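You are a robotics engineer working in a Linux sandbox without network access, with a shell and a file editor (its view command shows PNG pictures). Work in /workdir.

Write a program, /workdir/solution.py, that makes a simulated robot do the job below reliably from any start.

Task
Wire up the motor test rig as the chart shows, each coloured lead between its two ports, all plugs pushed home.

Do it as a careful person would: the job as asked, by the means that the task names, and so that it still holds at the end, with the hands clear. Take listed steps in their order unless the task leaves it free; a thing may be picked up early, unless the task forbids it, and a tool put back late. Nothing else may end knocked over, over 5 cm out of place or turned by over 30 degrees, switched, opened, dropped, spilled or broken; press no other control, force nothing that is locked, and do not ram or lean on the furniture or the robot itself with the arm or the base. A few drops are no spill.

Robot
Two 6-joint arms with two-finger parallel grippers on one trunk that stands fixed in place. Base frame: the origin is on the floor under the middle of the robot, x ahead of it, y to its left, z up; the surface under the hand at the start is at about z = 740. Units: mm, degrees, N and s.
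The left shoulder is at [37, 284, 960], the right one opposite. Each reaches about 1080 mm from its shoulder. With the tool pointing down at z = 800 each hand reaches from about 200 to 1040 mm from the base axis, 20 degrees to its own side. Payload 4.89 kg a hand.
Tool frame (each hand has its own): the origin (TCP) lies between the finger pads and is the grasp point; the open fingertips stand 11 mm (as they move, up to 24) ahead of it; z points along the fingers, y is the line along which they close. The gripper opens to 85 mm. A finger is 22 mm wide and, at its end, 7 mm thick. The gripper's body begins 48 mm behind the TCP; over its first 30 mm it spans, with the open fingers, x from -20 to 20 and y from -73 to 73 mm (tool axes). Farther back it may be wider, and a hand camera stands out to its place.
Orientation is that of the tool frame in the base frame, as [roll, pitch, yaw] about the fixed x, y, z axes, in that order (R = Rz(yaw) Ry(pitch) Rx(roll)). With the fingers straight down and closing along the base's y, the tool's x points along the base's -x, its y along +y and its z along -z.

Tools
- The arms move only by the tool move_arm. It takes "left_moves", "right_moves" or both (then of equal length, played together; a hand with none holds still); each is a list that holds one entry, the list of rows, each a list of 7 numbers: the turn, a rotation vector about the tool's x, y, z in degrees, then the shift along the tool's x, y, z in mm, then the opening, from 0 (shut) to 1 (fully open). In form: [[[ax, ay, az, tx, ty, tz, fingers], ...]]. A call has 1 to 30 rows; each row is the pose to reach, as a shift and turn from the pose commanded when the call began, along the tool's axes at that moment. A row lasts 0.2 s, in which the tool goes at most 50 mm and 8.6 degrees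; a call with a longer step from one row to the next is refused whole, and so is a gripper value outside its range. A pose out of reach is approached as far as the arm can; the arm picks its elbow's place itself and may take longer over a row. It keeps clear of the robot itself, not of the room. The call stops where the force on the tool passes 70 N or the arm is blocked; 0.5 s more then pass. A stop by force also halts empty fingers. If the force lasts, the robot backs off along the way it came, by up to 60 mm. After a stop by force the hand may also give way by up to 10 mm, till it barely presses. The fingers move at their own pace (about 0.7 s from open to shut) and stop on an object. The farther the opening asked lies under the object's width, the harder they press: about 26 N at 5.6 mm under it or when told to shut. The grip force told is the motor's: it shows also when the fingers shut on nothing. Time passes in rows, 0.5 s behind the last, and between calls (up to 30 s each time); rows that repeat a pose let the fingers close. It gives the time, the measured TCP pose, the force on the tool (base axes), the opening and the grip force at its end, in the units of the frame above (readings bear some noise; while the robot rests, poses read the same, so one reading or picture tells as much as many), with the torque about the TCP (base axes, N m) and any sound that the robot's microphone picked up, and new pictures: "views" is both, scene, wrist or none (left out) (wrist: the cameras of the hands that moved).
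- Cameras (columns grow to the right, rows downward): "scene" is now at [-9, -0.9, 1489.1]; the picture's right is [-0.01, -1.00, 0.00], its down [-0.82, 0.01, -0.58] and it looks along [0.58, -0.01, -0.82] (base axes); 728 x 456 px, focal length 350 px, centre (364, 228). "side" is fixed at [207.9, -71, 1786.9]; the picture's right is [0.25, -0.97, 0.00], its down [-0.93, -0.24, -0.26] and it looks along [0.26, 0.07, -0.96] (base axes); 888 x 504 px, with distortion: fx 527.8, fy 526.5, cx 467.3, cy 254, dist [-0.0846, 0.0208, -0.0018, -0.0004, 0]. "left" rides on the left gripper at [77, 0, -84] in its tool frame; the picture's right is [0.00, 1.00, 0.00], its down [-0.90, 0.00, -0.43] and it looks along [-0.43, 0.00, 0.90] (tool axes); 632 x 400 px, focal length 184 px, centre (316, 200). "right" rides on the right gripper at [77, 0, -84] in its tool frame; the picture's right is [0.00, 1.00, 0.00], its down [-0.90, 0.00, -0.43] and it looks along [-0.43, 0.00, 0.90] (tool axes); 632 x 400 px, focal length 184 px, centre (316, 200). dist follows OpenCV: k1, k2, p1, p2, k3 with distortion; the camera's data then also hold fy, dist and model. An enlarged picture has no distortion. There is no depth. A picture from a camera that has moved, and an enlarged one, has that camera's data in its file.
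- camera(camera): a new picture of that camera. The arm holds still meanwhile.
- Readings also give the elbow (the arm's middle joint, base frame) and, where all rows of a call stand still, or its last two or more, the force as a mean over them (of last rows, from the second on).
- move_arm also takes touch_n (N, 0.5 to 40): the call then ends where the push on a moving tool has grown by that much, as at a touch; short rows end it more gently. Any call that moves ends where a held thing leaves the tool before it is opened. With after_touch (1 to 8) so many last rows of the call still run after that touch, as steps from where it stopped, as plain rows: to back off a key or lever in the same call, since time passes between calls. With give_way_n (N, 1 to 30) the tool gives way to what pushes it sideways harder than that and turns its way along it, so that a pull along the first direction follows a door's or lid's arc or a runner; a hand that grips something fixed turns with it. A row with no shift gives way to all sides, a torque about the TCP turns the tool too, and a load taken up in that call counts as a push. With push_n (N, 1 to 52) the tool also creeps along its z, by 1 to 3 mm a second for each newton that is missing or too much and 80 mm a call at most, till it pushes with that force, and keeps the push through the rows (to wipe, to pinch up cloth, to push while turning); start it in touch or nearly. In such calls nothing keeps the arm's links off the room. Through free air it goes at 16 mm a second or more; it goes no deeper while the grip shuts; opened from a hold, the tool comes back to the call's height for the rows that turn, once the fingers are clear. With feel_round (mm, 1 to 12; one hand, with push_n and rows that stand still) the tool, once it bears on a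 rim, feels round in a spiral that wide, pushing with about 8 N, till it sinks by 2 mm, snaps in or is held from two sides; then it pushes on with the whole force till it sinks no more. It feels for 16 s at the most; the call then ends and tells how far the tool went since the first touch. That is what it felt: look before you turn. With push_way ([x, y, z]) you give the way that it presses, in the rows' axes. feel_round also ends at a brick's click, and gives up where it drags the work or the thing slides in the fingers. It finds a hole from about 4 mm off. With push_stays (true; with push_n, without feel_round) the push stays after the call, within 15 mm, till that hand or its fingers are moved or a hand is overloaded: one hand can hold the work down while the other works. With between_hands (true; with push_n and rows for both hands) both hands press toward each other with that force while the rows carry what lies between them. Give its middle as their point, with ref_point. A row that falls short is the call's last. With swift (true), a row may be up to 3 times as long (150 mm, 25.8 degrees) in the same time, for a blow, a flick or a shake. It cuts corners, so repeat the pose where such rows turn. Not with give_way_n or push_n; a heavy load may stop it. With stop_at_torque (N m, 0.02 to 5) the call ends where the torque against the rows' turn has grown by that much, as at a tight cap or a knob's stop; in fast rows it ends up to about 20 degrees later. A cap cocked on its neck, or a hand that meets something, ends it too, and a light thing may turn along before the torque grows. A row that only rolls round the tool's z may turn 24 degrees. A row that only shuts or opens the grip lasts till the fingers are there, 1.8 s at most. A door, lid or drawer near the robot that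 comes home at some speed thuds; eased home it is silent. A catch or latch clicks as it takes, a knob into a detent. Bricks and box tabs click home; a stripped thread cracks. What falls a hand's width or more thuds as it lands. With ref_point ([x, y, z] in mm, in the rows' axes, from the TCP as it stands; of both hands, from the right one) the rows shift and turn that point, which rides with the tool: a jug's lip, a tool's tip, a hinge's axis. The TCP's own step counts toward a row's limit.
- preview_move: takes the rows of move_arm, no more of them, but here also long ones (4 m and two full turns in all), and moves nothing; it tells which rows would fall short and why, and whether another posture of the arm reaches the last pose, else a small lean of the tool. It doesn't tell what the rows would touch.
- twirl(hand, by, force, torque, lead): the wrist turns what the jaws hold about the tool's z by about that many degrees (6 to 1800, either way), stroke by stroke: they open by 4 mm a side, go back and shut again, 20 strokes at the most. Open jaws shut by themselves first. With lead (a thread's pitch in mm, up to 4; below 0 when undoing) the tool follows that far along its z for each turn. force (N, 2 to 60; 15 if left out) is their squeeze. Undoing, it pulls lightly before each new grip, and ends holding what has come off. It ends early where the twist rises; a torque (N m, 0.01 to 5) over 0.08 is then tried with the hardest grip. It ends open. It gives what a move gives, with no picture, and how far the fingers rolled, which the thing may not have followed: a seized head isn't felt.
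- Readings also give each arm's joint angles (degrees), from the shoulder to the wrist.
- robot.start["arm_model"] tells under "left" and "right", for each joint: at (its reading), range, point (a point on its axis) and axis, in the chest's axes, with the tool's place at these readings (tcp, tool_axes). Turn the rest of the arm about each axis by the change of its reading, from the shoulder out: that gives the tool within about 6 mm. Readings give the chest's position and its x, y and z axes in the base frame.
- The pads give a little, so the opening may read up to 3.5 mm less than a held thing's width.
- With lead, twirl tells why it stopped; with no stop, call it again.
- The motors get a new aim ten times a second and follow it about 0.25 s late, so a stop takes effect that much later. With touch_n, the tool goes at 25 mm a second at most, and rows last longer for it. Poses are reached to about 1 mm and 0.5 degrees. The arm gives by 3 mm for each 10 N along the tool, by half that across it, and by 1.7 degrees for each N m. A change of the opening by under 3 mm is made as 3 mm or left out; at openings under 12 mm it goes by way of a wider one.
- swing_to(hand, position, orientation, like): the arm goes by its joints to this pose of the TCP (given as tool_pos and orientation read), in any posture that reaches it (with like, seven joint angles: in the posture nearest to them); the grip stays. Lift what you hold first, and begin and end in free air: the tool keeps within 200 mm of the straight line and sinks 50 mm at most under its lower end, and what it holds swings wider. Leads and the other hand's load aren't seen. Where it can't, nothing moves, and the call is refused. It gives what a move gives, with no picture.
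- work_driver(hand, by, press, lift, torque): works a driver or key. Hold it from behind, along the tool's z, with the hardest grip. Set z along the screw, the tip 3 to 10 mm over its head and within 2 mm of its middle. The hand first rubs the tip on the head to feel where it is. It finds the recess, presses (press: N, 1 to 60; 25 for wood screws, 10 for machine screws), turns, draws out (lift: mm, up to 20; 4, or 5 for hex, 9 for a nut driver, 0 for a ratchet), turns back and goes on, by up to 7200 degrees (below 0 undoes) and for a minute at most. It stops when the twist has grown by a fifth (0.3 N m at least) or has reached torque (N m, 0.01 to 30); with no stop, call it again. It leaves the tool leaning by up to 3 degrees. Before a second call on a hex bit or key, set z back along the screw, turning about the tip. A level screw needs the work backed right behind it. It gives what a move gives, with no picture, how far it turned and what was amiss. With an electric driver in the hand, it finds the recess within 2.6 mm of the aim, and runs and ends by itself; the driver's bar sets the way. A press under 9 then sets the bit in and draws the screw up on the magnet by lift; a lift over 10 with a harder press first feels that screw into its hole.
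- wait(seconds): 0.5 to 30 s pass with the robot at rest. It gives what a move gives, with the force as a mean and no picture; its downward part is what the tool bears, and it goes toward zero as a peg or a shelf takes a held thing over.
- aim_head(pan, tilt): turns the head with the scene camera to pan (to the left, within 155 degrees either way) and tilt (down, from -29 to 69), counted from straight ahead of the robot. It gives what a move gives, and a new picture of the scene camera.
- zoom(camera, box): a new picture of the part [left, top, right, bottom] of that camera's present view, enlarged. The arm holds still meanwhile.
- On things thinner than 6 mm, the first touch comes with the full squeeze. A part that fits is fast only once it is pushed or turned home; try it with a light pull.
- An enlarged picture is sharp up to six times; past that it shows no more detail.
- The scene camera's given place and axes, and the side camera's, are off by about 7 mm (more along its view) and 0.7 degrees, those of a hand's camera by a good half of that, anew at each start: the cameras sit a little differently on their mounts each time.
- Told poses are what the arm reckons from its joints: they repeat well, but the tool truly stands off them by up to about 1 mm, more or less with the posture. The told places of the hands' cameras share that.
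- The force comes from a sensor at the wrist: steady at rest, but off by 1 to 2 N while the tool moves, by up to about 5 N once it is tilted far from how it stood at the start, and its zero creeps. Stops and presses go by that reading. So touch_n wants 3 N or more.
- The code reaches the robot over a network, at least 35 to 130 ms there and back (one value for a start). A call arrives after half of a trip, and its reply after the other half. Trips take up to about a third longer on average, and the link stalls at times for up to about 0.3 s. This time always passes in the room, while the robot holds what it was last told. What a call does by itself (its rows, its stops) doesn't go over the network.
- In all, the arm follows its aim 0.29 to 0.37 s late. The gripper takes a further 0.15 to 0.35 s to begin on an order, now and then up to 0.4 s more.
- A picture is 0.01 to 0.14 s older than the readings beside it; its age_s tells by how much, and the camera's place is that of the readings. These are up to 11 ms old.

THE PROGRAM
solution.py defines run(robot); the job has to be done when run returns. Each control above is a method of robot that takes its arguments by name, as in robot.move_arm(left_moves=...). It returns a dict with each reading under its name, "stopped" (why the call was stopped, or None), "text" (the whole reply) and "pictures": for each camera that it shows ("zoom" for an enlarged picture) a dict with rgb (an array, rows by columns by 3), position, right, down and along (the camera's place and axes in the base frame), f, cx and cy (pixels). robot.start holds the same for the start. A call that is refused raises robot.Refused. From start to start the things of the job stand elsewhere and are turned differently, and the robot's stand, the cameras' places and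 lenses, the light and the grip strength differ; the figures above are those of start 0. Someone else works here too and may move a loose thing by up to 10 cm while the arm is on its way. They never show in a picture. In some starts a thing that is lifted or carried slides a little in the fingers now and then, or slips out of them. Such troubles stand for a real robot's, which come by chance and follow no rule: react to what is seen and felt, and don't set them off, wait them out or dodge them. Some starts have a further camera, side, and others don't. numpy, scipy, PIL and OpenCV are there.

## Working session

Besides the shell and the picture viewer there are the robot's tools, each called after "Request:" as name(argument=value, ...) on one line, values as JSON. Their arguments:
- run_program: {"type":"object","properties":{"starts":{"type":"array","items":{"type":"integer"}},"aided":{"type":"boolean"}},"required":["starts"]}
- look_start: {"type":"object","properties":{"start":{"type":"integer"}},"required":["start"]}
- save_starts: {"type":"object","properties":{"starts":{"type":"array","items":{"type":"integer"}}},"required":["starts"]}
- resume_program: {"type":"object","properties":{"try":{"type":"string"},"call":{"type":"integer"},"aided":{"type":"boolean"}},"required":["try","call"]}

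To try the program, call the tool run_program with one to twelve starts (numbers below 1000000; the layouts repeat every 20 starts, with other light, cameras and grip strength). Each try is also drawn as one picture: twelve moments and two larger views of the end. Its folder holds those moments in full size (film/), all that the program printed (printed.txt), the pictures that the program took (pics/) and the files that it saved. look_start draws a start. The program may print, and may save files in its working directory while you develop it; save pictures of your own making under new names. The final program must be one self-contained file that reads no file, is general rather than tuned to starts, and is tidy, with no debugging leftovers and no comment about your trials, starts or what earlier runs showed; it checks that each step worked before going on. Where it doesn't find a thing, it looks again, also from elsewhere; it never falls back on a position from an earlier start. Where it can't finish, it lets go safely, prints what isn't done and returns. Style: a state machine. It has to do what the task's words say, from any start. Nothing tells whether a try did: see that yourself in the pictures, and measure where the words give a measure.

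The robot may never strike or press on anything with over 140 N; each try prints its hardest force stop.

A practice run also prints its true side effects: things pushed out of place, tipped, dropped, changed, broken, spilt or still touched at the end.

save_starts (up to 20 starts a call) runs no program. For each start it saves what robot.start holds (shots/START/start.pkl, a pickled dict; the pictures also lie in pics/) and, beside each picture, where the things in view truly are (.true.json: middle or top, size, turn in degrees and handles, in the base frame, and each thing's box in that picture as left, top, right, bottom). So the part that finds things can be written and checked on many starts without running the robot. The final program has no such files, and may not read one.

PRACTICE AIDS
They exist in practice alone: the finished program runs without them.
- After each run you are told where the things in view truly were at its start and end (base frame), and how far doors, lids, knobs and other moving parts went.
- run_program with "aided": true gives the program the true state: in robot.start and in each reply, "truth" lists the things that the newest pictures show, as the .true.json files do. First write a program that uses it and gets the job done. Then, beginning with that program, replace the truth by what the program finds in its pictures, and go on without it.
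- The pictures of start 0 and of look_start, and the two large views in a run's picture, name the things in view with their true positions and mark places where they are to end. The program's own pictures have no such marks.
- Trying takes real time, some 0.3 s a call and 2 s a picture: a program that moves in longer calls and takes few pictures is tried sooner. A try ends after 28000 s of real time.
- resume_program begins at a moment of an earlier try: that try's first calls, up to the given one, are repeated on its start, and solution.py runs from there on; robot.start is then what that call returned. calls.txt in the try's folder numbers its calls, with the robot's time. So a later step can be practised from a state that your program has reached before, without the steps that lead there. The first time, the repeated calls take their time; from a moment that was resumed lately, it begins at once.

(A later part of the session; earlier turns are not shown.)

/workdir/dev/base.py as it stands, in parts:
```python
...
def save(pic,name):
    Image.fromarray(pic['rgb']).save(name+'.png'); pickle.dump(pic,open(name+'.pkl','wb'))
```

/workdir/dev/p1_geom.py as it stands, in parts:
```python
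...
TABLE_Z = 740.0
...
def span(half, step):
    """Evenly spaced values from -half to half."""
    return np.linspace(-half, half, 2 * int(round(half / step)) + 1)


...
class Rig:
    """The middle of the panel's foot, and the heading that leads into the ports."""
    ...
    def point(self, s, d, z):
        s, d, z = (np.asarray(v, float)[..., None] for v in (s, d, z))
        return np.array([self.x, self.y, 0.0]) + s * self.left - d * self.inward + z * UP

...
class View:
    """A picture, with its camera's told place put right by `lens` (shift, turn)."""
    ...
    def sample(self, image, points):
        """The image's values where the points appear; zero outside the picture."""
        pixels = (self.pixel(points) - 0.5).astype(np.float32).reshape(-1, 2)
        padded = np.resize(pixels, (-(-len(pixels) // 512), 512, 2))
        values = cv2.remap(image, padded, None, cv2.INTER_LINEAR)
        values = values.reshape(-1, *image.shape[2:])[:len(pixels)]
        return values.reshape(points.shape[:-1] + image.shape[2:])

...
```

```bash
cd /workdir && ls dev runs && cat dev/p1_geom.py
```

```text
dev:
base.py
base2.py
c1.py
dump.py
m1.py
mont.py
p1_geom.py
p2_see.py
t_see.py

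runs:
002_start0
003_start0
004_start0
005_start0
006_start0
007_start0
008_start7
009_start0
009_start1
009_start12
009_start13
009_start14
009_start15
009_start2
009_start3
009_start5
009_start6
009_start7
009_start9
"""Wires the motor test rig as its chart shows.

The head camera finds the rig, reads the chart and maps the leads.  The leads
are wired from the rig's right end to its left, one plug at a time, each drawn
in from the left so that its second plug trails on open table.  The hand
cameras guide every grasp and every plug to its port.  Units: mm, degrees, N.
"""
import itertools
from dataclasses import dataclass
from functools import cached_property

import cv2
import numpy as np
from scipy.optimize import least_squares
from scipy.spatial.transform import Rotation

UP = np.array([0.0, 0.0, 1.0])
TABLE_Z = 740.0
COLOURS = ("red", "green", "blue", "yellow", "white")

# The rig.  Its own axes: s along the panel to the left, d out of the panel.
RIG_HALF, RIG_DEPTH, RIG_TOP, RIG_PEAK = 230.0, 110.0, TABLE_Z + 105, TABLE_Z + 180
PORT_S = np.array([200.0, 160, 110, 70, 20, -20, -70, -110, -160, -200])
PORT_Z, PORT_RADIUS = TABLE_Z + 42, 8.0

# A plug, measured along its axis from the middle of its barrel.
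BARREL_HALF, BARREL_RADIUS, PIN_LENGTH, BOOT_END = 13.5, 6.5, 14.0, -23.5
PIN_TIP = BARREL_HALF + PIN_LENGTH
LYING_Z = TABLE_Z + BARREL_RADIUS

# The hands.
FULL_OPENING, FINGER_TIP, FINGER_HALF, FINGER_THICK = 85.0, 24.0, 11.0, 7.0
HAND_CAMERA = np.array([77.0, 0.0, -84.0])
LEAN = 15.0


# ---------------------------------------------------------------- geometry

def unit(v):
    return v / np.linalg.norm(v, axis=-1, keepdims=True)


def direction(heading, rise=0.0):
    """Unit vectors of the given headings and elevations."""
    h, r = np.broadcast_arrays(np.radians(heading), np.radians(rise))
    return np.stack([np.cos(h) * np.cos(r), np.sin(h) * np.cos(r), np.sin(r)], -1)


def wrap(angle):
    return (angle + 180.0) % 360.0 - 180.0


def ramp(x, low, high):
    return np.clip((x - low) / (high - low), 0.0, 1.0)


def span(half, step):
    """Evenly spaced values from -half to half."""
    return np.linspace(-half, half, 2 * int(round(half / step)) + 1)


def combinations(*values):
    """Every combination of the values, one to a row."""
    return np.stack([m.ravel() for m in np.meshgrid(*values, indexing="ij")], -1)


def tool_axes(heading, lean=LEAN):
    """Fingers down and leaning toward the heading, the camera behind them."""
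    turn = Rotation.from_euler("yz", [-lean, heading], degrees=True)
    return turn.as_matrix() @ np.diag([-1.0, 1.0, -1.0])


@dataclass
class Rig:
    """The middle of the panel's foot, and the heading that leads into the ports."""
    x: float
    y: float
    heading: float

    @property
    def inward(self):
        return direction(self.heading)

    @property
    def left(self):
        return direction(self.heading + 90)

    def point(self, s, d, z):
        s, d, z = (np.asarray(v, float)[..., None] for v in (s, d, z))
        return np.array([self.x, self.y, 0.0]) + s * self.left - d * self.inward + z * UP

    def local(self, point):
        off = point - np.array([self.x, self.y, 0.0])
        return off @ self.left, -(off @ self.inward), off[..., 2]

    def port(self, index):
        return self.point(PORT_S[index], 0, PORT_Z)

    def shifted(self, s, d, turn=0.0):
        x, y, _ = self.point(s, d, 0)
        return Rig(x, y, self.heading + turn)

    def box(self, s, d, z):
        """The corners of a box given by its bounds in the rig's axes."""
        return self.point(*combinations(s, d, z).T)


@dataclass
class Plug:
    colour: str
    centre: np.ndarray
    heading: float
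    score: float = 1.0

    @property
    def axis(self):
        return direction(self.heading)


class View:
    """A picture, with its camera's told place put right by `lens` (shift, turn)."""

    def __init__(self, picture, lens):
        self.picture = picture
        self.rgb = picture["rgb"]
        self.focal = picture["f"]
        self.middle = np.array([picture["cx"], picture["cy"]])
        told = np.stack([picture["right"], picture["down"], picture["along"]], 1)
        self.eye = picture["position"] + told @ lens[:3]
        self.axes = told @ Rotation.from_rotvec(lens[3:], degrees=True).as_matrix()

    def pixel(self, points):
        seen = (points - self.eye) @ self.axes
        return self.middle + self.focal * seen[..., :2] / np.maximum(seen[..., 2:], 1.0)

    def sample(self, image, points):
        """The image's values where the points appear; zero outside the picture."""
        pixels = (self.pixel(points) - 0.5).astype(np.float32).reshape(-1, 2)
        padded = np.resize(pixels, (-(-len(pixels) // 512), 512, 2))
        values = cv2.remap(image, padded, None, cv2.INTER_LINEAR)
        values = values.reshape(-1, *image.shape[2:])[:len(pixels)]
        return values.reshape(points.shape[:-1] + image.shape[2:])

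    def covers(self, points):
        pixels = self.pixel(points)
        return np.all((pixels > 0) & (pixels < self.rgb.shape[1::-1]), -1)

    def frame(self, points):
        """The zoom box that holds the points."""
        size = np.array(self.rgb.shape[1::-1], float)
        pixels = self.pixel(points)
        low, high = pixels.min(0), pixels.max(0)
        extent = size * np.clip(np.max((high - low) / size), 1 / 6, 0.98)
        corner = np.clip((low + high - extent) / 2, 0, size - extent)
        return [int(v) for v in (*corner, *(corner + extent))]

    def shadow(self, points):
        """The mask of the points' convex hull."""
        mask = np.zeros(self.rgb.shape[:2], np.uint8)
        pixels = np.clip(self.pixel(points), -2e4, 2e4).astype(np.int32)
        return cv2.fillConvexPoly(mask, cv2.convexHull(pixels), 1)

    @cached_property
    def light(self):
        """Logarithm of red, green and blue."""
        return np.log(cv2.GaussianBlur(self.rgb.astype(np.float32), (0, 0), 0.8) + 4)

    @cached_property
    def grey(self):
        return self.rgb.astype(np.float32).mean(2)

    @cached_property
    def tint(self):
        """Red and blue against green, counted from the wooden table's."""
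        tint = self.light[..., ::2] - self.light[..., 1:2]
        wood = np.array([0.19, -0.16], np.float32)
        for reach in (0.18, 0.1):
            near = np.linalg.norm(tint[::3, ::3] - wood, axis=2) < reach
            if near.mean() > 0.02:
                wood = np.median(tint[::3, ::3][near], 0)
        return tint - wood

    @cached_property
    def shine(self):
        """How much brighter in blue each pixel is than the table round it."""
        blue = self.light[..., 2]
        wood = (np.linalg.norm(self.tint, axis=2) < 0.09) & (self.grey > 20)
        small = lambda image: cv2.resize(image.astype(np.float32), None, fx=0.125, fy=0.125,
                                         interpolation=cv2.INTER_AREA)
        blur = lambda image: (cv2.GaussianBlur(image, (0, 0), 1.5)
                              + 0.05 * cv2.GaussianBlur(image, (0, 0), 6) + 1e-3 * image.mean())
        table = blur(small(blue * wood)) / (blur(small(wood)) + 1e-9)
        return blue - cv2.resize(table, blue.shape[::-1])

    @cached_property
    def masks(self):
        """For each colour of lead, how much each pixel looks like it (0 to 1)."""
        red, blue = self.tint[..., 0], self.tint[..., 1]
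        neutral = ramp(np.hypot(red + 0.14, blue - 0.13), 0.3, 0.2)
        masks = {
            "red": ramp(red, 0.2, 0.5) * ramp(blue, -0.35, -0.15),
            "green": ramp(red, -0.25, -0.55) * ramp(blue, 0.1, -0.05),
            "blue": ramp(blue, 0.3, 0.55) * ramp(red, -0.15, -0.35),
            "yellow": ramp(blue, -0.2, -0.55) * ramp(red, -0.45, -0.25) * ramp(red, 0.4, 0.25),
            "white": ramp(self.shine, 0.15, 0.45) * neutral,
        }
        return {colour: mask.astype(np.float32) for colour, mask in masks.items()}

    def off_rig(self, rig):
        """The mask of all but the rig's housing."""
        housing = rig.box((-RIG_HALF - 1, RIG_HALF + 1), (1, -RIG_DEPTH), (TABLE_Z, RIG_TOP))
        return 1 - self.shadow(housing)
```

```bash
cd /workdir && cat dev/p2_see.py && cat dev/t_see.py
```

```text
# ---------------------------------------------------------------- seeing the rig

def disc_match(image, step, margin=3.5):
    """How well each pixel of a flat view, `step` mm a pixel, centres a dark port."""
    offsets = span(PORT_RADIUS + margin, step)
    disc = ramp(np.hypot(*np.meshgrid(offsets, offsets)), PORT_RADIUS - 0.7, PORT_RADIUS + 0.7)
    match = cv2.matchTemplate(image, disc.astype(np.float32), cv2.TM_CCOEFF_NORMED)
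    return np.pad(match, len(offsets) // 2)


def find_port_row(view, around, reach, turn):
    """The rig whose ten ports best explain the dark spots near `around`, or None."""
    step = 2.0
    s, d = span(reach[0] + RIG_HALF, step), span(reach[1], step)
    offsets = np.round(PORT_S / step).astype(int)
    best, rig = 0.5, None
    for change in span(turn, 1.0):
        trial = around.shifted(0, 0, change)
        flat = view.sample(view.grey, trial.point(s[None], d[:, None], PORT_Z))
        dark = cv2.blur(flat, (13, 13)) > 1.2 * cv2.blur(flat, (5, 5)) + 1
        match = cv2.dilate(disc_match(flat, step) * dark, np.ones((3, 5)))
        total = np.mean([np.roll(match, -offset, 1) for offset in offsets], 0)
        total[:, np.abs(s) > reach[0]] = 0
        row, column = np.unravel_index(total.argmax(), total.shape)
        if total[row, column] > best:
            best, rig = total[row, column], trial.shifted(s[column], d[row])
    return rig


def spot_ports(view, rig, ports, reach):
    """Where on the panel's plane the open ports appear: {port: point}."""
    step = 0.25
    offsets = span(reach + PORT_RADIUS + 3.5, step)
    found = {}
    for port in ports:
        patch = rig.point(PORT_S[port] + offsets[None], 0, PORT_Z + offsets[:, None])
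        if not view.covers(patch[len(offsets) // 2, len(offsets) // 2]):
            continue
        match = cv2.GaussianBlur(disc_match(view.sample(view.grey, patch), step), (0, 0), 1)
        row, column = np.unravel_index(match.argmax(), match.shape)
        disc = patch[row, column] + 11 * np.array([UP, -UP, rig.left, -rig.left])
        inside = max(abs(offsets[row]), abs(offsets[column])) < reach - 0.6
        if match[row, column] > 0.72 and inside and view.covers(disc).all():
            found[port] = patch[row, column]
    return found


def adjust(sightings, lenses, rig, spread, move_rig=True):
    """Fit the cameras' mounting errors, and the rig, to sightings of its ports.

    A sighting is (camera, picture, ports, pixels).  Gives the lenses, the rig
    and the misfit in mm."""
    cameras = sorted({sighting[0] for sighting in sightings})

    def unpack(x):
        return (dict(lenses, **dict(zip(cameras, x[3:].reshape(-1, 6)))),
                rig.shifted(*x[:3]) if move_rig else rig)

    def misfits(x):
        fitted, placed = unpack(x)
        errors = []
        for camera, picture, ports, pixels in sightings:
            view, points = View(picture, fitted[camera]), placed.port(ports)
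            scale = (points - view.eye) @ view.axes[:, 2:] / view.focal
            errors.append(((view.pixel(points) - pixels) * scale).ravel())
        return np.concatenate(errors)

    prior = np.concatenate([[300.0, 300.0, 30.0], np.tile(np.repeat(spread, 3), len(cameras))])
    fit = least_squares(lambda x: np.concatenate([misfits(x) / 0.5, x / prior]),
                        np.zeros(len(prior)), loss="soft_l1", f_scale=2.0)
    return (*unpack(fit.x), float(np.sqrt(np.mean(misfits(fit.x) ** 2))))


def lettering(view, rig, margin=(0, 0)):
    """The panel's lettered band seen from the front, at 1 mm a pixel."""
    s, z = span(RIG_HALF - 6 + margin[0], 1), span(22 + margin[1], 1)
    return view.sample(view.grey, rig.point(s[None], 0, PORT_Z + 34 + z[:, None]))


def match_lettering(view, rig, band, margin):
    """The rig shifted so that its lettering lies on `band`, and how well it then does."""
    match = cv2.matchTemplate(lettering(view, rig, margin), band, cv2.TM_CCOEFF_NORMED)
    row, column = np.unravel_index(match.argmax(), match.shape)
    level = rig.point(0, 0, PORT_Z + 34)
    ray = level + (column - margin[0]) * rig.left + (row - margin[1]) * UP - view.eye
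    x, y, _ = view.eye + ray * (level[2] - view.eye[2]) / ray[2]
    return float(match[row, column]), Rig(x, y, rig.heading)


def follow_rig(view, rig, band):
    """The rig as it stands now: the same one if it has not moved, None if it is not seen."""
    def gap(other):
        return np.linalg.norm(other.port([0, -1]) - rig.port([0, -1]), axis=1).max()

    def best(trials, margin):
        return max((match_lettering(view, trial, band, margin) for trial in trials),
                   key=lambda result: result[0])

    score, found = match_lettering(view, rig, band, (4, 4))
    if score > 0.75 and gap(found) < 1.5:
        return rig
    score, found = best((rig.shifted(0, d, turn) for d in span(120, 20) for turn in span(30, 1.5)),
                        (130, 14))
    for turns in (span(1.5, 0.5), span(0.4, 0.1)):
        score, found = best((found.shifted(0, 0, turn) for turn in turns), (5, 5))
    if score < 0.5:
        return None
    return rig if gap(found) < 2.0 else found


# ---------------------------------------------------------------- reading the chart

def ring(image, centre, radius):
    turn = np.radians(np.arange(0, 360, 15))
    x, y = (np.round(centre[k] + radius * f(turn)).astype(int) for k, f in enumerate((np.cos, np.sin)))
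    return image[np.clip(y, 0, image.shape[0] - 1), np.clip(x, 0, image.shape[1] - 1)]


def read_chart(view, rig):
    """{colour: (left port, right port)} from the chart's row of dots, or None."""
    plane = rig.point(-span(420, 1)[None], -200, TABLE_Z + 200 - span(170, 1)[:, None])
    grey = view.sample(view.grey, plane)
    neutral = np.linalg.norm(view.sample(view.tint, plane) - [-0.15, 0.14], axis=2) < 0.14
    paper = neutral & (grey > 0.6 * np.percentile(grey, 95))
    dots = []
    for colour in COLOURS[:-1]:
        painted = (view.sample(view.masks[colour], plane) > 0.4).astype(np.uint8)
        depth = cv2.GaussianBlur(cv2.distanceTransform(painted, cv2.DIST_L2, 5), (0, 0), 2)
        rows, columns = np.nonzero((depth == cv2.dilate(depth, np.ones((21, 21)))) & (depth > 2))
        peaks = [(depth[y, x], x, y) for x, y in zip(columns, rows)
                 if ring(paper, (x, y), 16).mean() > 0.45]
        if len(peaks) < 2:
            return None
        dots += [(x, y, colour) for _, x, y in sorted(peaks)[-2:]]
    dots.sort()
    places = np.array([dot[:2] for dot in dots], float)

    def white_dot(centre):
        inside = np.median(ring(grey, centre, 2))
        rim = np.min([ring(grey, centre, radius) for radius in range(5, 14)], 0)
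        return ring(paper, centre, 2).mean() > 0.5 and np.mean(rim < 0.9 * inside) > 0.5

    readings = []
    for white in itertools.combinations(range(len(PORT_S)), 2):
        ports = [port for port in range(len(PORT_S)) if port not in white]
        curve = np.polyfit(PORT_S[ports], places, 2)
        row = np.vander(PORT_S, 3) @ curve
        misfit = np.abs(row[ports] - places).max()
        if misfit < 3.5 and all(white_dot(row[port]) for port in white):
            readings.append((misfit, white, ports))
    if not readings:
        return None
    _, white, ports = min(readings)
    chart = {colour: tuple(port for port, dot in zip(ports, dots) if dot[2] == colour)
             for colour in COLOURS[:-1]}
    return dict(chart, white=white)


# ---------------------------------------------------------------- seeing plugs

def _outline_table():
    """Rows of (place along the axis, radius, angle round the rim from its foremost point)."""
    front = [(BARREL_HALF, BARREL_RADIUS, angle) for angle in span(75, 18.75)]
    sides = [(x, BARREL_RADIUS, angle) for x in span(11, 5.5) for angle in (-90, 90)]
    rear = [(-BARREL_HALF, BARREL_RADIUS, angle) for angle in (-128, -116, -104, 104, 116, 128)]
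    boot = [(x, radius, angle) for x, radius in ((-20.5, 3.3), (-23, 2.9), (-27, 1.9), (-31, 1.9))
            for angle in (-90, 90)]
    return np.array(front + sides + rear + boot)


OUTLINE = _outline_table()


def outline(eye, centres, axes):
    """Points on the outline of each plug as seen from `eye`, and the way out of it there."""
    sight = unit(centres - eye)
    across = unit(np.cross(axes, sight))
    slant = np.sum(axes * sight, -1, keepdims=True)
    ahead = unit(axes - slant * sight)
    foremost = np.cross(axes, across) * np.where(slant < 0, -1, 1)
    x, radius, angle = OUTLINE.T[:, :, None, None]
    cos, sin = np.cos(np.radians(angle)), np.sin(np.radians(angle))
    points = centres + x * axes + radius * (sin * across + cos * foremost)
    return points, unit(cos * ahead + (np.abs(slant) + 1e-3) * sin * across)


def outline_score(view, mask, centres, axes, gaps):
    """For each pose, the mask just inside the plug's outline less the mask just outside."""
    points, out = outline(view.eye, centres, axes)
    return np.mean([view.sample(mask, points - gap * out) - view.sample(mask, points + gap * out)
                    for gap in gaps], (0, 1))


def fit_plug(view, mask, plug, reach, turn):
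    """The lying plug within `reach` and `turn` of `plug` that best fits the mask."""
    stages = ((reach, 2.0, turn, 12.0, (1.8,)), (3.0, 0.75, 9.0, 3.0, (0.8, 1.6)),
              (0.75, 0.25, 2.0, 1.0, (0.4, 0.9, 1.6)))
    for half, step, half_turn, turn_step, gaps in stages:
        trials = combinations(span(half, step), span(half, step), span(half_turn, turn_step))
        centres, headings = plug.centre + trials * [1, 1, 0], plug.heading + trials[:, 2]
        best = outline_score(view, mask, centres, direction(headings), gaps).argmax()
        plug = Plug(plug.colour, centres[best], wrap(headings[best]))
    plug.score = float(outline_score(view, mask, plug.centre[None], plug.axis[None], (1.8,))[0])
    return plug


def find_plugs(view, rig, colour, near=None):
    """The plugs of a colour that lie on the table (or `near` a point), best first."""
    if near is None:
        area = rig.point(span(600, 1.5)[None], 100 + span(260, 1.5)[:, None], LYING_Z)
    else:
        area = near * [1, 1, 0] + LYING_Z * UP + np.stack(
            [*np.meshgrid(span(75, 1.5), span(75, 1.5)), np.zeros((101, 101))], -1)
    mask = view.masks[colour] * view.off_rig(rig)
    flat = view.sample(mask, area)
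    bulk = cv2.GaussianBlur(flat, (0, 0), 2.5) - cv2.blur(flat, (27, 27))
    peaks = (bulk == cv2.dilate(bulk, np.ones((7, 7)))) & (bulk > 0.33)
    spots = area[peaks][np.argsort(-bulk[peaks])[:6]]
    fits = [fit_plug(view, mask, Plug(colour, spot, 0.0), 10.0, 180.0) for spot in spots]
    plugs = []
    for plug in sorted(fits, key=lambda plug: -plug.score):
        if plug.score > 0.42 and all(np.linalg.norm(plug.centre - other.centre) > 11.5
                                     for other in plugs):
            plugs.append(plug)
    return plugs

import sys,glob,pickle,time
exec(open('dev/p1_geom.py').read()+open('dev/p2_see.py').read())
np.set_printoptions(precision=2,suppress=True,linewidth=200)
Z=np.zeros(6)
for d in sorted(glob.glob('runs/009_*')):
    D=pickle.load(open(d+'/data.pkl','rb')); t0=time.time()
    v=View(D['table'],Z); rig=find_port_row(v,Rig(650,0,0),(250,250),30)
    tr=[o for o in D['table']['truth'] if 'rig' in o['name']]
    print(d,rig and np.array([rig.x,rig.y,rig.heading]),tr and (tr[0]['centre'][:2]-55*direction(tr[0]['yaw']+90)[:2],tr[0]['yaw']+90),round(time.time()-t0,1))
    sp=spot_ports(v,rig,range(10),8); print('  scene ports',len(sp), 'chart',read_chart(View(D['chart'],Z),rig) if 'chart' in D else None)
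    if 'left0' not in D: continue
    S=[];lenses={'left':Z,'right':Z,'scene':Z}; r=rig
    for h in('left','right'):
        for k in range(3):
            w=View(D[f'{h}{k}'],lenses[h])
            if k==0: r=find_port_row(w,r,(35,45),3) or r
            f=spot_ports(w,r,range(10),10); 
            S.append((h,w.picture,list(f),w.pixel(np.array(list(f.values())))))
            lenses,r,mis=adjust(S,lenses,r,(4,.5)); print('   ',h,k,len(f),round(mis,2),lenses[h],np.array([r.x,r.y,r.heading]))
    lenses,_,mis=adjust([('scene',v.picture,list(sp),v.pixel(np.array(list(sp.values()))))],lenses,r,(8,.8),False); print('   scene',lenses['scene'],mis)
    v=View(D['table'],lenses['scene'])
    def cmp(pl,T):
        o=min([o for o in T if o['name']==pl.colour+' plug'],key=lambda o:np.linalg.norm(o['centre']-pl.centre)); e=pl.centre-o['centre']
        return f"{pl.colour[0]}({e@pl.axis:.1f},{e@direction(pl.heading+90):.1f},{wrap(pl.heading-o['yaw']-90):.0f}|{pl.score:.2f})"
    t0=time.time(); print('  ',*[cmp(p,D['table']['truth']) for c in COLOURS for p in find_plugs(v,r,c)],round(time.time()-t0,1))
    out=[]
    for c in COLOURS:
        p=D['hover_'+c]; w=View(p,lenses['left' if c in('red','white') else 'right'])
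        out+=[cmp(q,p['truth']) for q in find_plugs(w,r,c,p['tool'][0])]
    print('  ',*out)
    pickle.dump((lenses,(r.x,r.y,r.heading)),open(d+'/cal.pkl','wb'))
```

```bash
cd /workdir && cat dev/base.py dev/base2.py && cat solution.py && cat dev/mont.py
```

```text
import numpy as np, cv2, json, pickle
from scipy.spatial.transform import Rotation as Rot
from PIL import Image

def unit(v):
    v=np.asarray(v,float); return v/np.linalg.norm(v)
def tool_rot(heading, tilt, flip=False):
    """fingers tilted `tilt` deg from straight down toward `heading`."""
    R=Rot.from_euler('z',heading,degrees=True)*Rot.from_euler('y',-tilt,degrees=True)*Rot.from_matrix(np.diag([-1.,1,-1]))
    if flip: R=R*Rot.from_euler('z',180,degrees=True)
    return R.as_matrix()
def project(pic,P):
    d=np.asarray(P,float)-pic['position']
    z=d@pic['along']
    return np.stack([pic['cx']+pic['f']*(d@pic['right'])/z,pic['cy']+pic['f']*(d@pic['down'])/z],-1)
class Bot:
    def __init__(s,robot):
        s.r=robot; s.last=robot.start; s.open={h:min(1,robot.start[h+'_gripper_width']/85) for h in('left','right')}
    def pose(s,h):
        return np.array(s.last[h+'_tool_pos']),Rot.from_euler('xyz',s.last[h+'_orientation'],degrees=True).as_matrix()
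    def go(s,h,p=None,R=None,g=None,step=45,astep=8,hold=0,**kw):
        p0,R0=s.pose(h)
        p=p0 if p is None else np.array(p,float); R=R0 if R is None else R
        if g is not None: s.open[h]=g
        rv=Rot.from_matrix(R0.T@R).as_rotvec(degrees=True); t=R0.T@(p-p0)
        n=max(1,int(np.ceil(max(np.linalg.norm(rv)/astep,np.linalg.norm(t)/step))))
        rows=[[*(rv*k/n),*(t*k/n),s.open[h]] for k in range(1,n+1)]
        rows+= [rows[-1]]*hold
        rows=[[float(x) for x in r] for r in rows]
        kw.setdefault('views','none')
        s.last=s.r.move_arm(**{h+'_moves':[rows]},**kw)
        return s.last
    def cam(s,c):
        r=s.r.camera(camera=c); return r['pictures'][c]
    def zoom(s,c,box):
        r=s.r.zoom(camera=c,box=[int(x) for x in box]); return r['pictures']['zoom']
def save(pic,name):
    Image.fromarray(pic['rgb']).save(name+'.png'); pickle.dump(pic,open(name+'.pkl','wb'))
class Bot(Bot):
    def __init__(s,robot):
        super().__init__(robot); s.cmd={h:s.pose(h) for h in('left','right')}
    def go(s,h,p=None,R=None,g=None,step=45,astep=8,hold=0,**kw):
        p0,R0=s.cmd[h]
        p=p0 if p is None else np.array(p,float); R=R0 if R is None else R
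        if g is not None: s.open[h]=g
        rv=Rot.from_matrix(R0.T@R).as_rotvec(degrees=True); t=R0.T@(p-p0)
        n=max(1,int(np.ceil(max(np.linalg.norm(rv)/astep,np.linalg.norm(t)/step))))
        rows=[[*(rv*k/n),*(t*k/n),s.open[h]] for k in range(1,n+1)]
        rows+= [rows[-1]]*hold
        rows=[[float(x) for x in r] for r in rows]
        kw.setdefault('views','none')
        s.last=s.r.move_arm(**{h+'_moves':[rows]},**kw)
        s.cmd[h]=(p,R)
        if s.last['stopped']: s.cmd[h]=s.pose(h)
        return s.last
def st(b,h,tag):
    r=b.last; print(tag,r['time'],r[h+'_tool_pos'],r[h+'_orientation'],'F',r[h+'_contact_force'],'w',r[h+'_gripper_width'], [l[:90] for l in r['text'].split('\n') if not l.startswith(('left','right','time','chest','head'))])
def dirv(a): return np.array([np.cos(np.radians(a)),np.sin(np.radians(a)),0])
import numpy as np, cv2, json, pickle
from scipy.spatial.transform import Rotation as Rot
from PIL import Image

def unit(v):
    v=np.asarray(v,float); return v/np.linalg.norm(v)
def tool_rot(heading, tilt, flip=False):
    """fingers tilted `tilt` deg from straight down toward `heading`."""
    R=Rot.from_euler('z',heading,degrees=True)*Rot.from_euler('y',-tilt,degrees=True)*Rot.from_matrix(np.diag([-1.,1,-1]))
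    if flip: R=R*Rot.from_euler('z',180,degrees=True)
    return R.as_matrix()
def project(pic,P):
    d=np.asarray(P,float)-pic['position']
    z=d@pic['along']
    return np.stack([pic['cx']+pic['f']*(d@pic['right'])/z,pic['cy']+pic['f']*(d@pic['down'])/z],-1)
class Bot:
    def __init__(s,robot):
        s.r=robot; s.last=robot.start; s.open={h:min(1,robot.start[h+'_gripper_width']/85) for h in('left','right')}
    def pose(s,h):
        return np.array(s.last[h+'_tool_pos']),Rot.from_euler('xyz',s.last[h+'_orientation'],degrees=True).as_matrix()
    def go(s,h,p=None,R=None,g=None,step=45,astep=8,hold=0,**kw):
        p0,R0=s.pose(h)
        p=p0 if p is None else np.array(p,float); R=R0 if R is None else R
        if g is not None: s.open[h]=g
        rv=Rot.from_matrix(R0.T@R).as_rotvec(degrees=True); t=R0.T@(p-p0)
        n=max(1,int(np.ceil(max(np.linalg.norm(rv)/astep,np.linalg.norm(t)/step))))
        rows=[[*(rv*k/n),*(t*k/n),s.open[h]] for k in range(1,n+1)]
        rows+= [rows[-1]]*hold
        rows=[[float(x) for x in r] for r in rows]
        kw.setdefault('views','none')
        s.last=s.r.move_arm(**{h+'_moves':[rows]},**kw)
        return s.last
    def cam(s,c):
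        r=s.r.camera(camera=c); return r['pictures'][c]
    def zoom(s,c,box):
        r=s.r.zoom(camera=c,box=[int(x) for x in box]); return r['pictures']['zoom']
def save(pic,name):
    Image.fromarray(pic['rgb']).save(name+'.png'); pickle.dump(pic,open(name+'.pkl','wb'))
class Bot(Bot):
    def __init__(s,robot):
        super().__init__(robot); s.cmd={h:s.pose(h) for h in('left','right')}
    def go(s,h,p=None,R=None,g=None,step=45,astep=8,hold=0,**kw):
        p0,R0=s.cmd[h]
        p=p0 if p is None else np.array(p,float); R=R0 if R is None else R
        if g is not None: s.open[h]=g
        rv=Rot.from_matrix(R0.T@R).as_rotvec(degrees=True); t=R0.T@(p-p0)
        n=max(1,int(np.ceil(max(np.linalg.norm(rv)/astep,np.linalg.norm(t)/step))))
        rows=[[*(rv*k/n),*(t*k/n),s.open[h]] for k in range(1,n+1)]
        rows+= [rows[-1]]*hold
        rows=[[float(x) for x in r] for r in rows]
        kw.setdefault('views','none')
        s.last=s.r.move_arm(**{h+'_moves':[rows]},**kw)
        s.cmd[h]=(p,R)
        if s.last['stopped']: s.cmd[h]=s.pose(h)
        return s.last
def st(b,h,tag):
    r=b.last; print(tag,r['time'],r[h+'_tool_pos'],r[h+'_orientation'],'F',r[h+'_contact_force'],'w',r[h+'_gripper_width'], [l[:90] for l in r['text'].split('\n') if not l.startswith(('left','right','time','chest','head'))])
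def dirv(a): return np.array([np.cos(np.radians(a)),np.sin(np.radians(a)),0])
def zbox(pic,P,W,H):
    u=project(pic,P); lo,hi=u.min(0),u.max(0); c=(lo+hi)/2; w=max(hi[0]-lo[0],(hi[1]-lo[1])*W/H,W/6); w=min(w,W-1); h=w*H/W
    l=np.clip(c[0]-w/2,0,W-w); t=np.clip(c[1]-h/2,0,H-h)
    return [int(l),int(t),int(l+w),int(t+h)]
def run(robot):
    b=Bot(robot); D={}
    def keep(k,pic,h=None,r=None):
        pic=dict(pic)
        if h: pic['tool']=b.pose(h)
        if r: pic['truth']=r['truth']
        D[k]=pic
    park={'left':[380,350,1180],'right':[380,-350,1180]}
    for h in park: b.go(h,park[h],tool_rot(0,0)); st(b,h,'park'); print(b.last[h+'_joint angles'])
    r=robot.aim_head(pan=0,tilt=50); sc=r['pictures']['scene']; keep('scene',sc,r=r)
    rig=[o for o in r['truth'] if 'rig' in o['name']]
    if not rig: rig=[o for k in (robot.start['truth'],) for o in k if 'rig' in o['name']]
    r=robot.zoom(camera='scene',box=zbox(sc,np.array([[x,y,740] for x in (380,850) for y in(-430,520)]),728,456)); keep('table',r['pictures']['zoom'],r=r)
    rig+=[o for o in r['truth'] if 'rig' in o['name']]
    if rig:
        rig=rig[0]; hd0=rig['yaw']+90; n=dirv(hd0); s=dirv(hd0+90); c=np.array([*rig['centre'][:2],782.])-55*n
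        r2=robot.zoom(camera='scene',box=zbox(sc,np.array([c+a*s+d*n+[0,0,z] for a in(-380,380) for d in(130,330) for z in(50,260)]),728,456)); keep('chart',r2['pictures']['zoom'],r=r2)
        for h,sg in (('left',1),('right',-1)):
            for k,(yaw,tilt,up,back,ss) in enumerate(((0,10,210,140,60*sg),(35,30,150,180,60*sg),(-35,30,150,180,60*sg))):
                R=tool_rot(hd0+yaw,tilt); cam=c+ss*s-back*dirv(hd0+yaw)+[0,0,up]
                b.go(h,cam-R@[77,0,-84.],R); st(b,h,'cal')
                keep(f'{h}{k}',b.zoom(h,[126,20,506,260]),h)
            for col in (('red','white') if sg>0 else ('green','yellow','blue')):
                o=[o for o in r['truth'] if o['name']==col+' plug'][0]; hd=o['yaw']+90
                if abs(hd)>60: hd=0
                R=tool_rot(hd,15); G=np.array(o['centre'])-4*dirv(hd)-R@[0,0,22.]
                b.go(h,G+[0,0,140],R,g=0.3); b.go(h,G+[0,0,60],R)
                rr=robot.zoom(camera=h,box=[166,70,466,260]); keep('hover_'+col,rr['pictures']['zoom'],h,rr)
                b.go(h,G+[0,0,140],R)
            b.go(h,park[h],tool_rot(0,0))
    else: print('no rig')
    pickle.dump(D,open('data.pkl','wb'))
import sys,numpy as np,cv2
from PIL import Image
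out=sys.argv[1]; cols=int(sys.argv[2]); w=int(sys.argv[3]); fs=sys.argv[4:]
ims=[]
for f in fs:
    im=np.array(Image.open(f).convert('RGB')); h=int(round(w*400/632))
    sc=min(w/im.shape[1],h/im.shape[0]); im=cv2.resize(im,None,fx=sc,fy=sc,interpolation=cv2.INTER_AREA)
    c=np.zeros((h,w,3),np.uint8); c[:im.shape[0],:im.shape[1]]=im[:h,:w]
    cv2.putText(c,'/'.join(f.split('/')[-3:])[-40:],(3,12),0,0.4,(255,255,0),1); ims.append(c)
while len(ims)%cols: ims.append(np.zeros_like(ims[0]))
Image.fromarray(np.vstack([np.hstack(ims[i:i+cols]) for i in range(0,len(ims),cols)])).save(out)
```

```bash
cd /workdir && cat > dev/t_chart.py <<'E'
import sys,glob,pickle,time
exec(open('dev/p1_geom.py').read()+open('dev/p2_see.py').read())
from PIL import Image
Z=np.zeros(6); ims=[]
for d in sorted(glob.glob('runs/009_*')):
    D=pickle.load(open(d+'/data.pkl','rb'))
    if 'chart' not in D: continue
    l,r=pickle.load(open(d+'/cal.pkl','rb')); rig=Rig(*r); view=View(D['chart'],Z)
    plane = rig.point(-span(420, 1)[None], -200, TABLE_Z + 200 - span(170, 1)[:, None])
    ims.append(view.sample(view.rgb,plane)); print(d)
Image.fromarray(np.vstack([np.hstack(ims[i:i+2]) for i in range(0,len(ims),2)])).save('out/m.png')
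E
python dev/t_chart.py
```

```text
runs/009_start0
runs/009_start12
runs/009_start13
runs/009_start15
runs/009_start2
runs/009_start3
runs/009_start6
runs/009_start7
```

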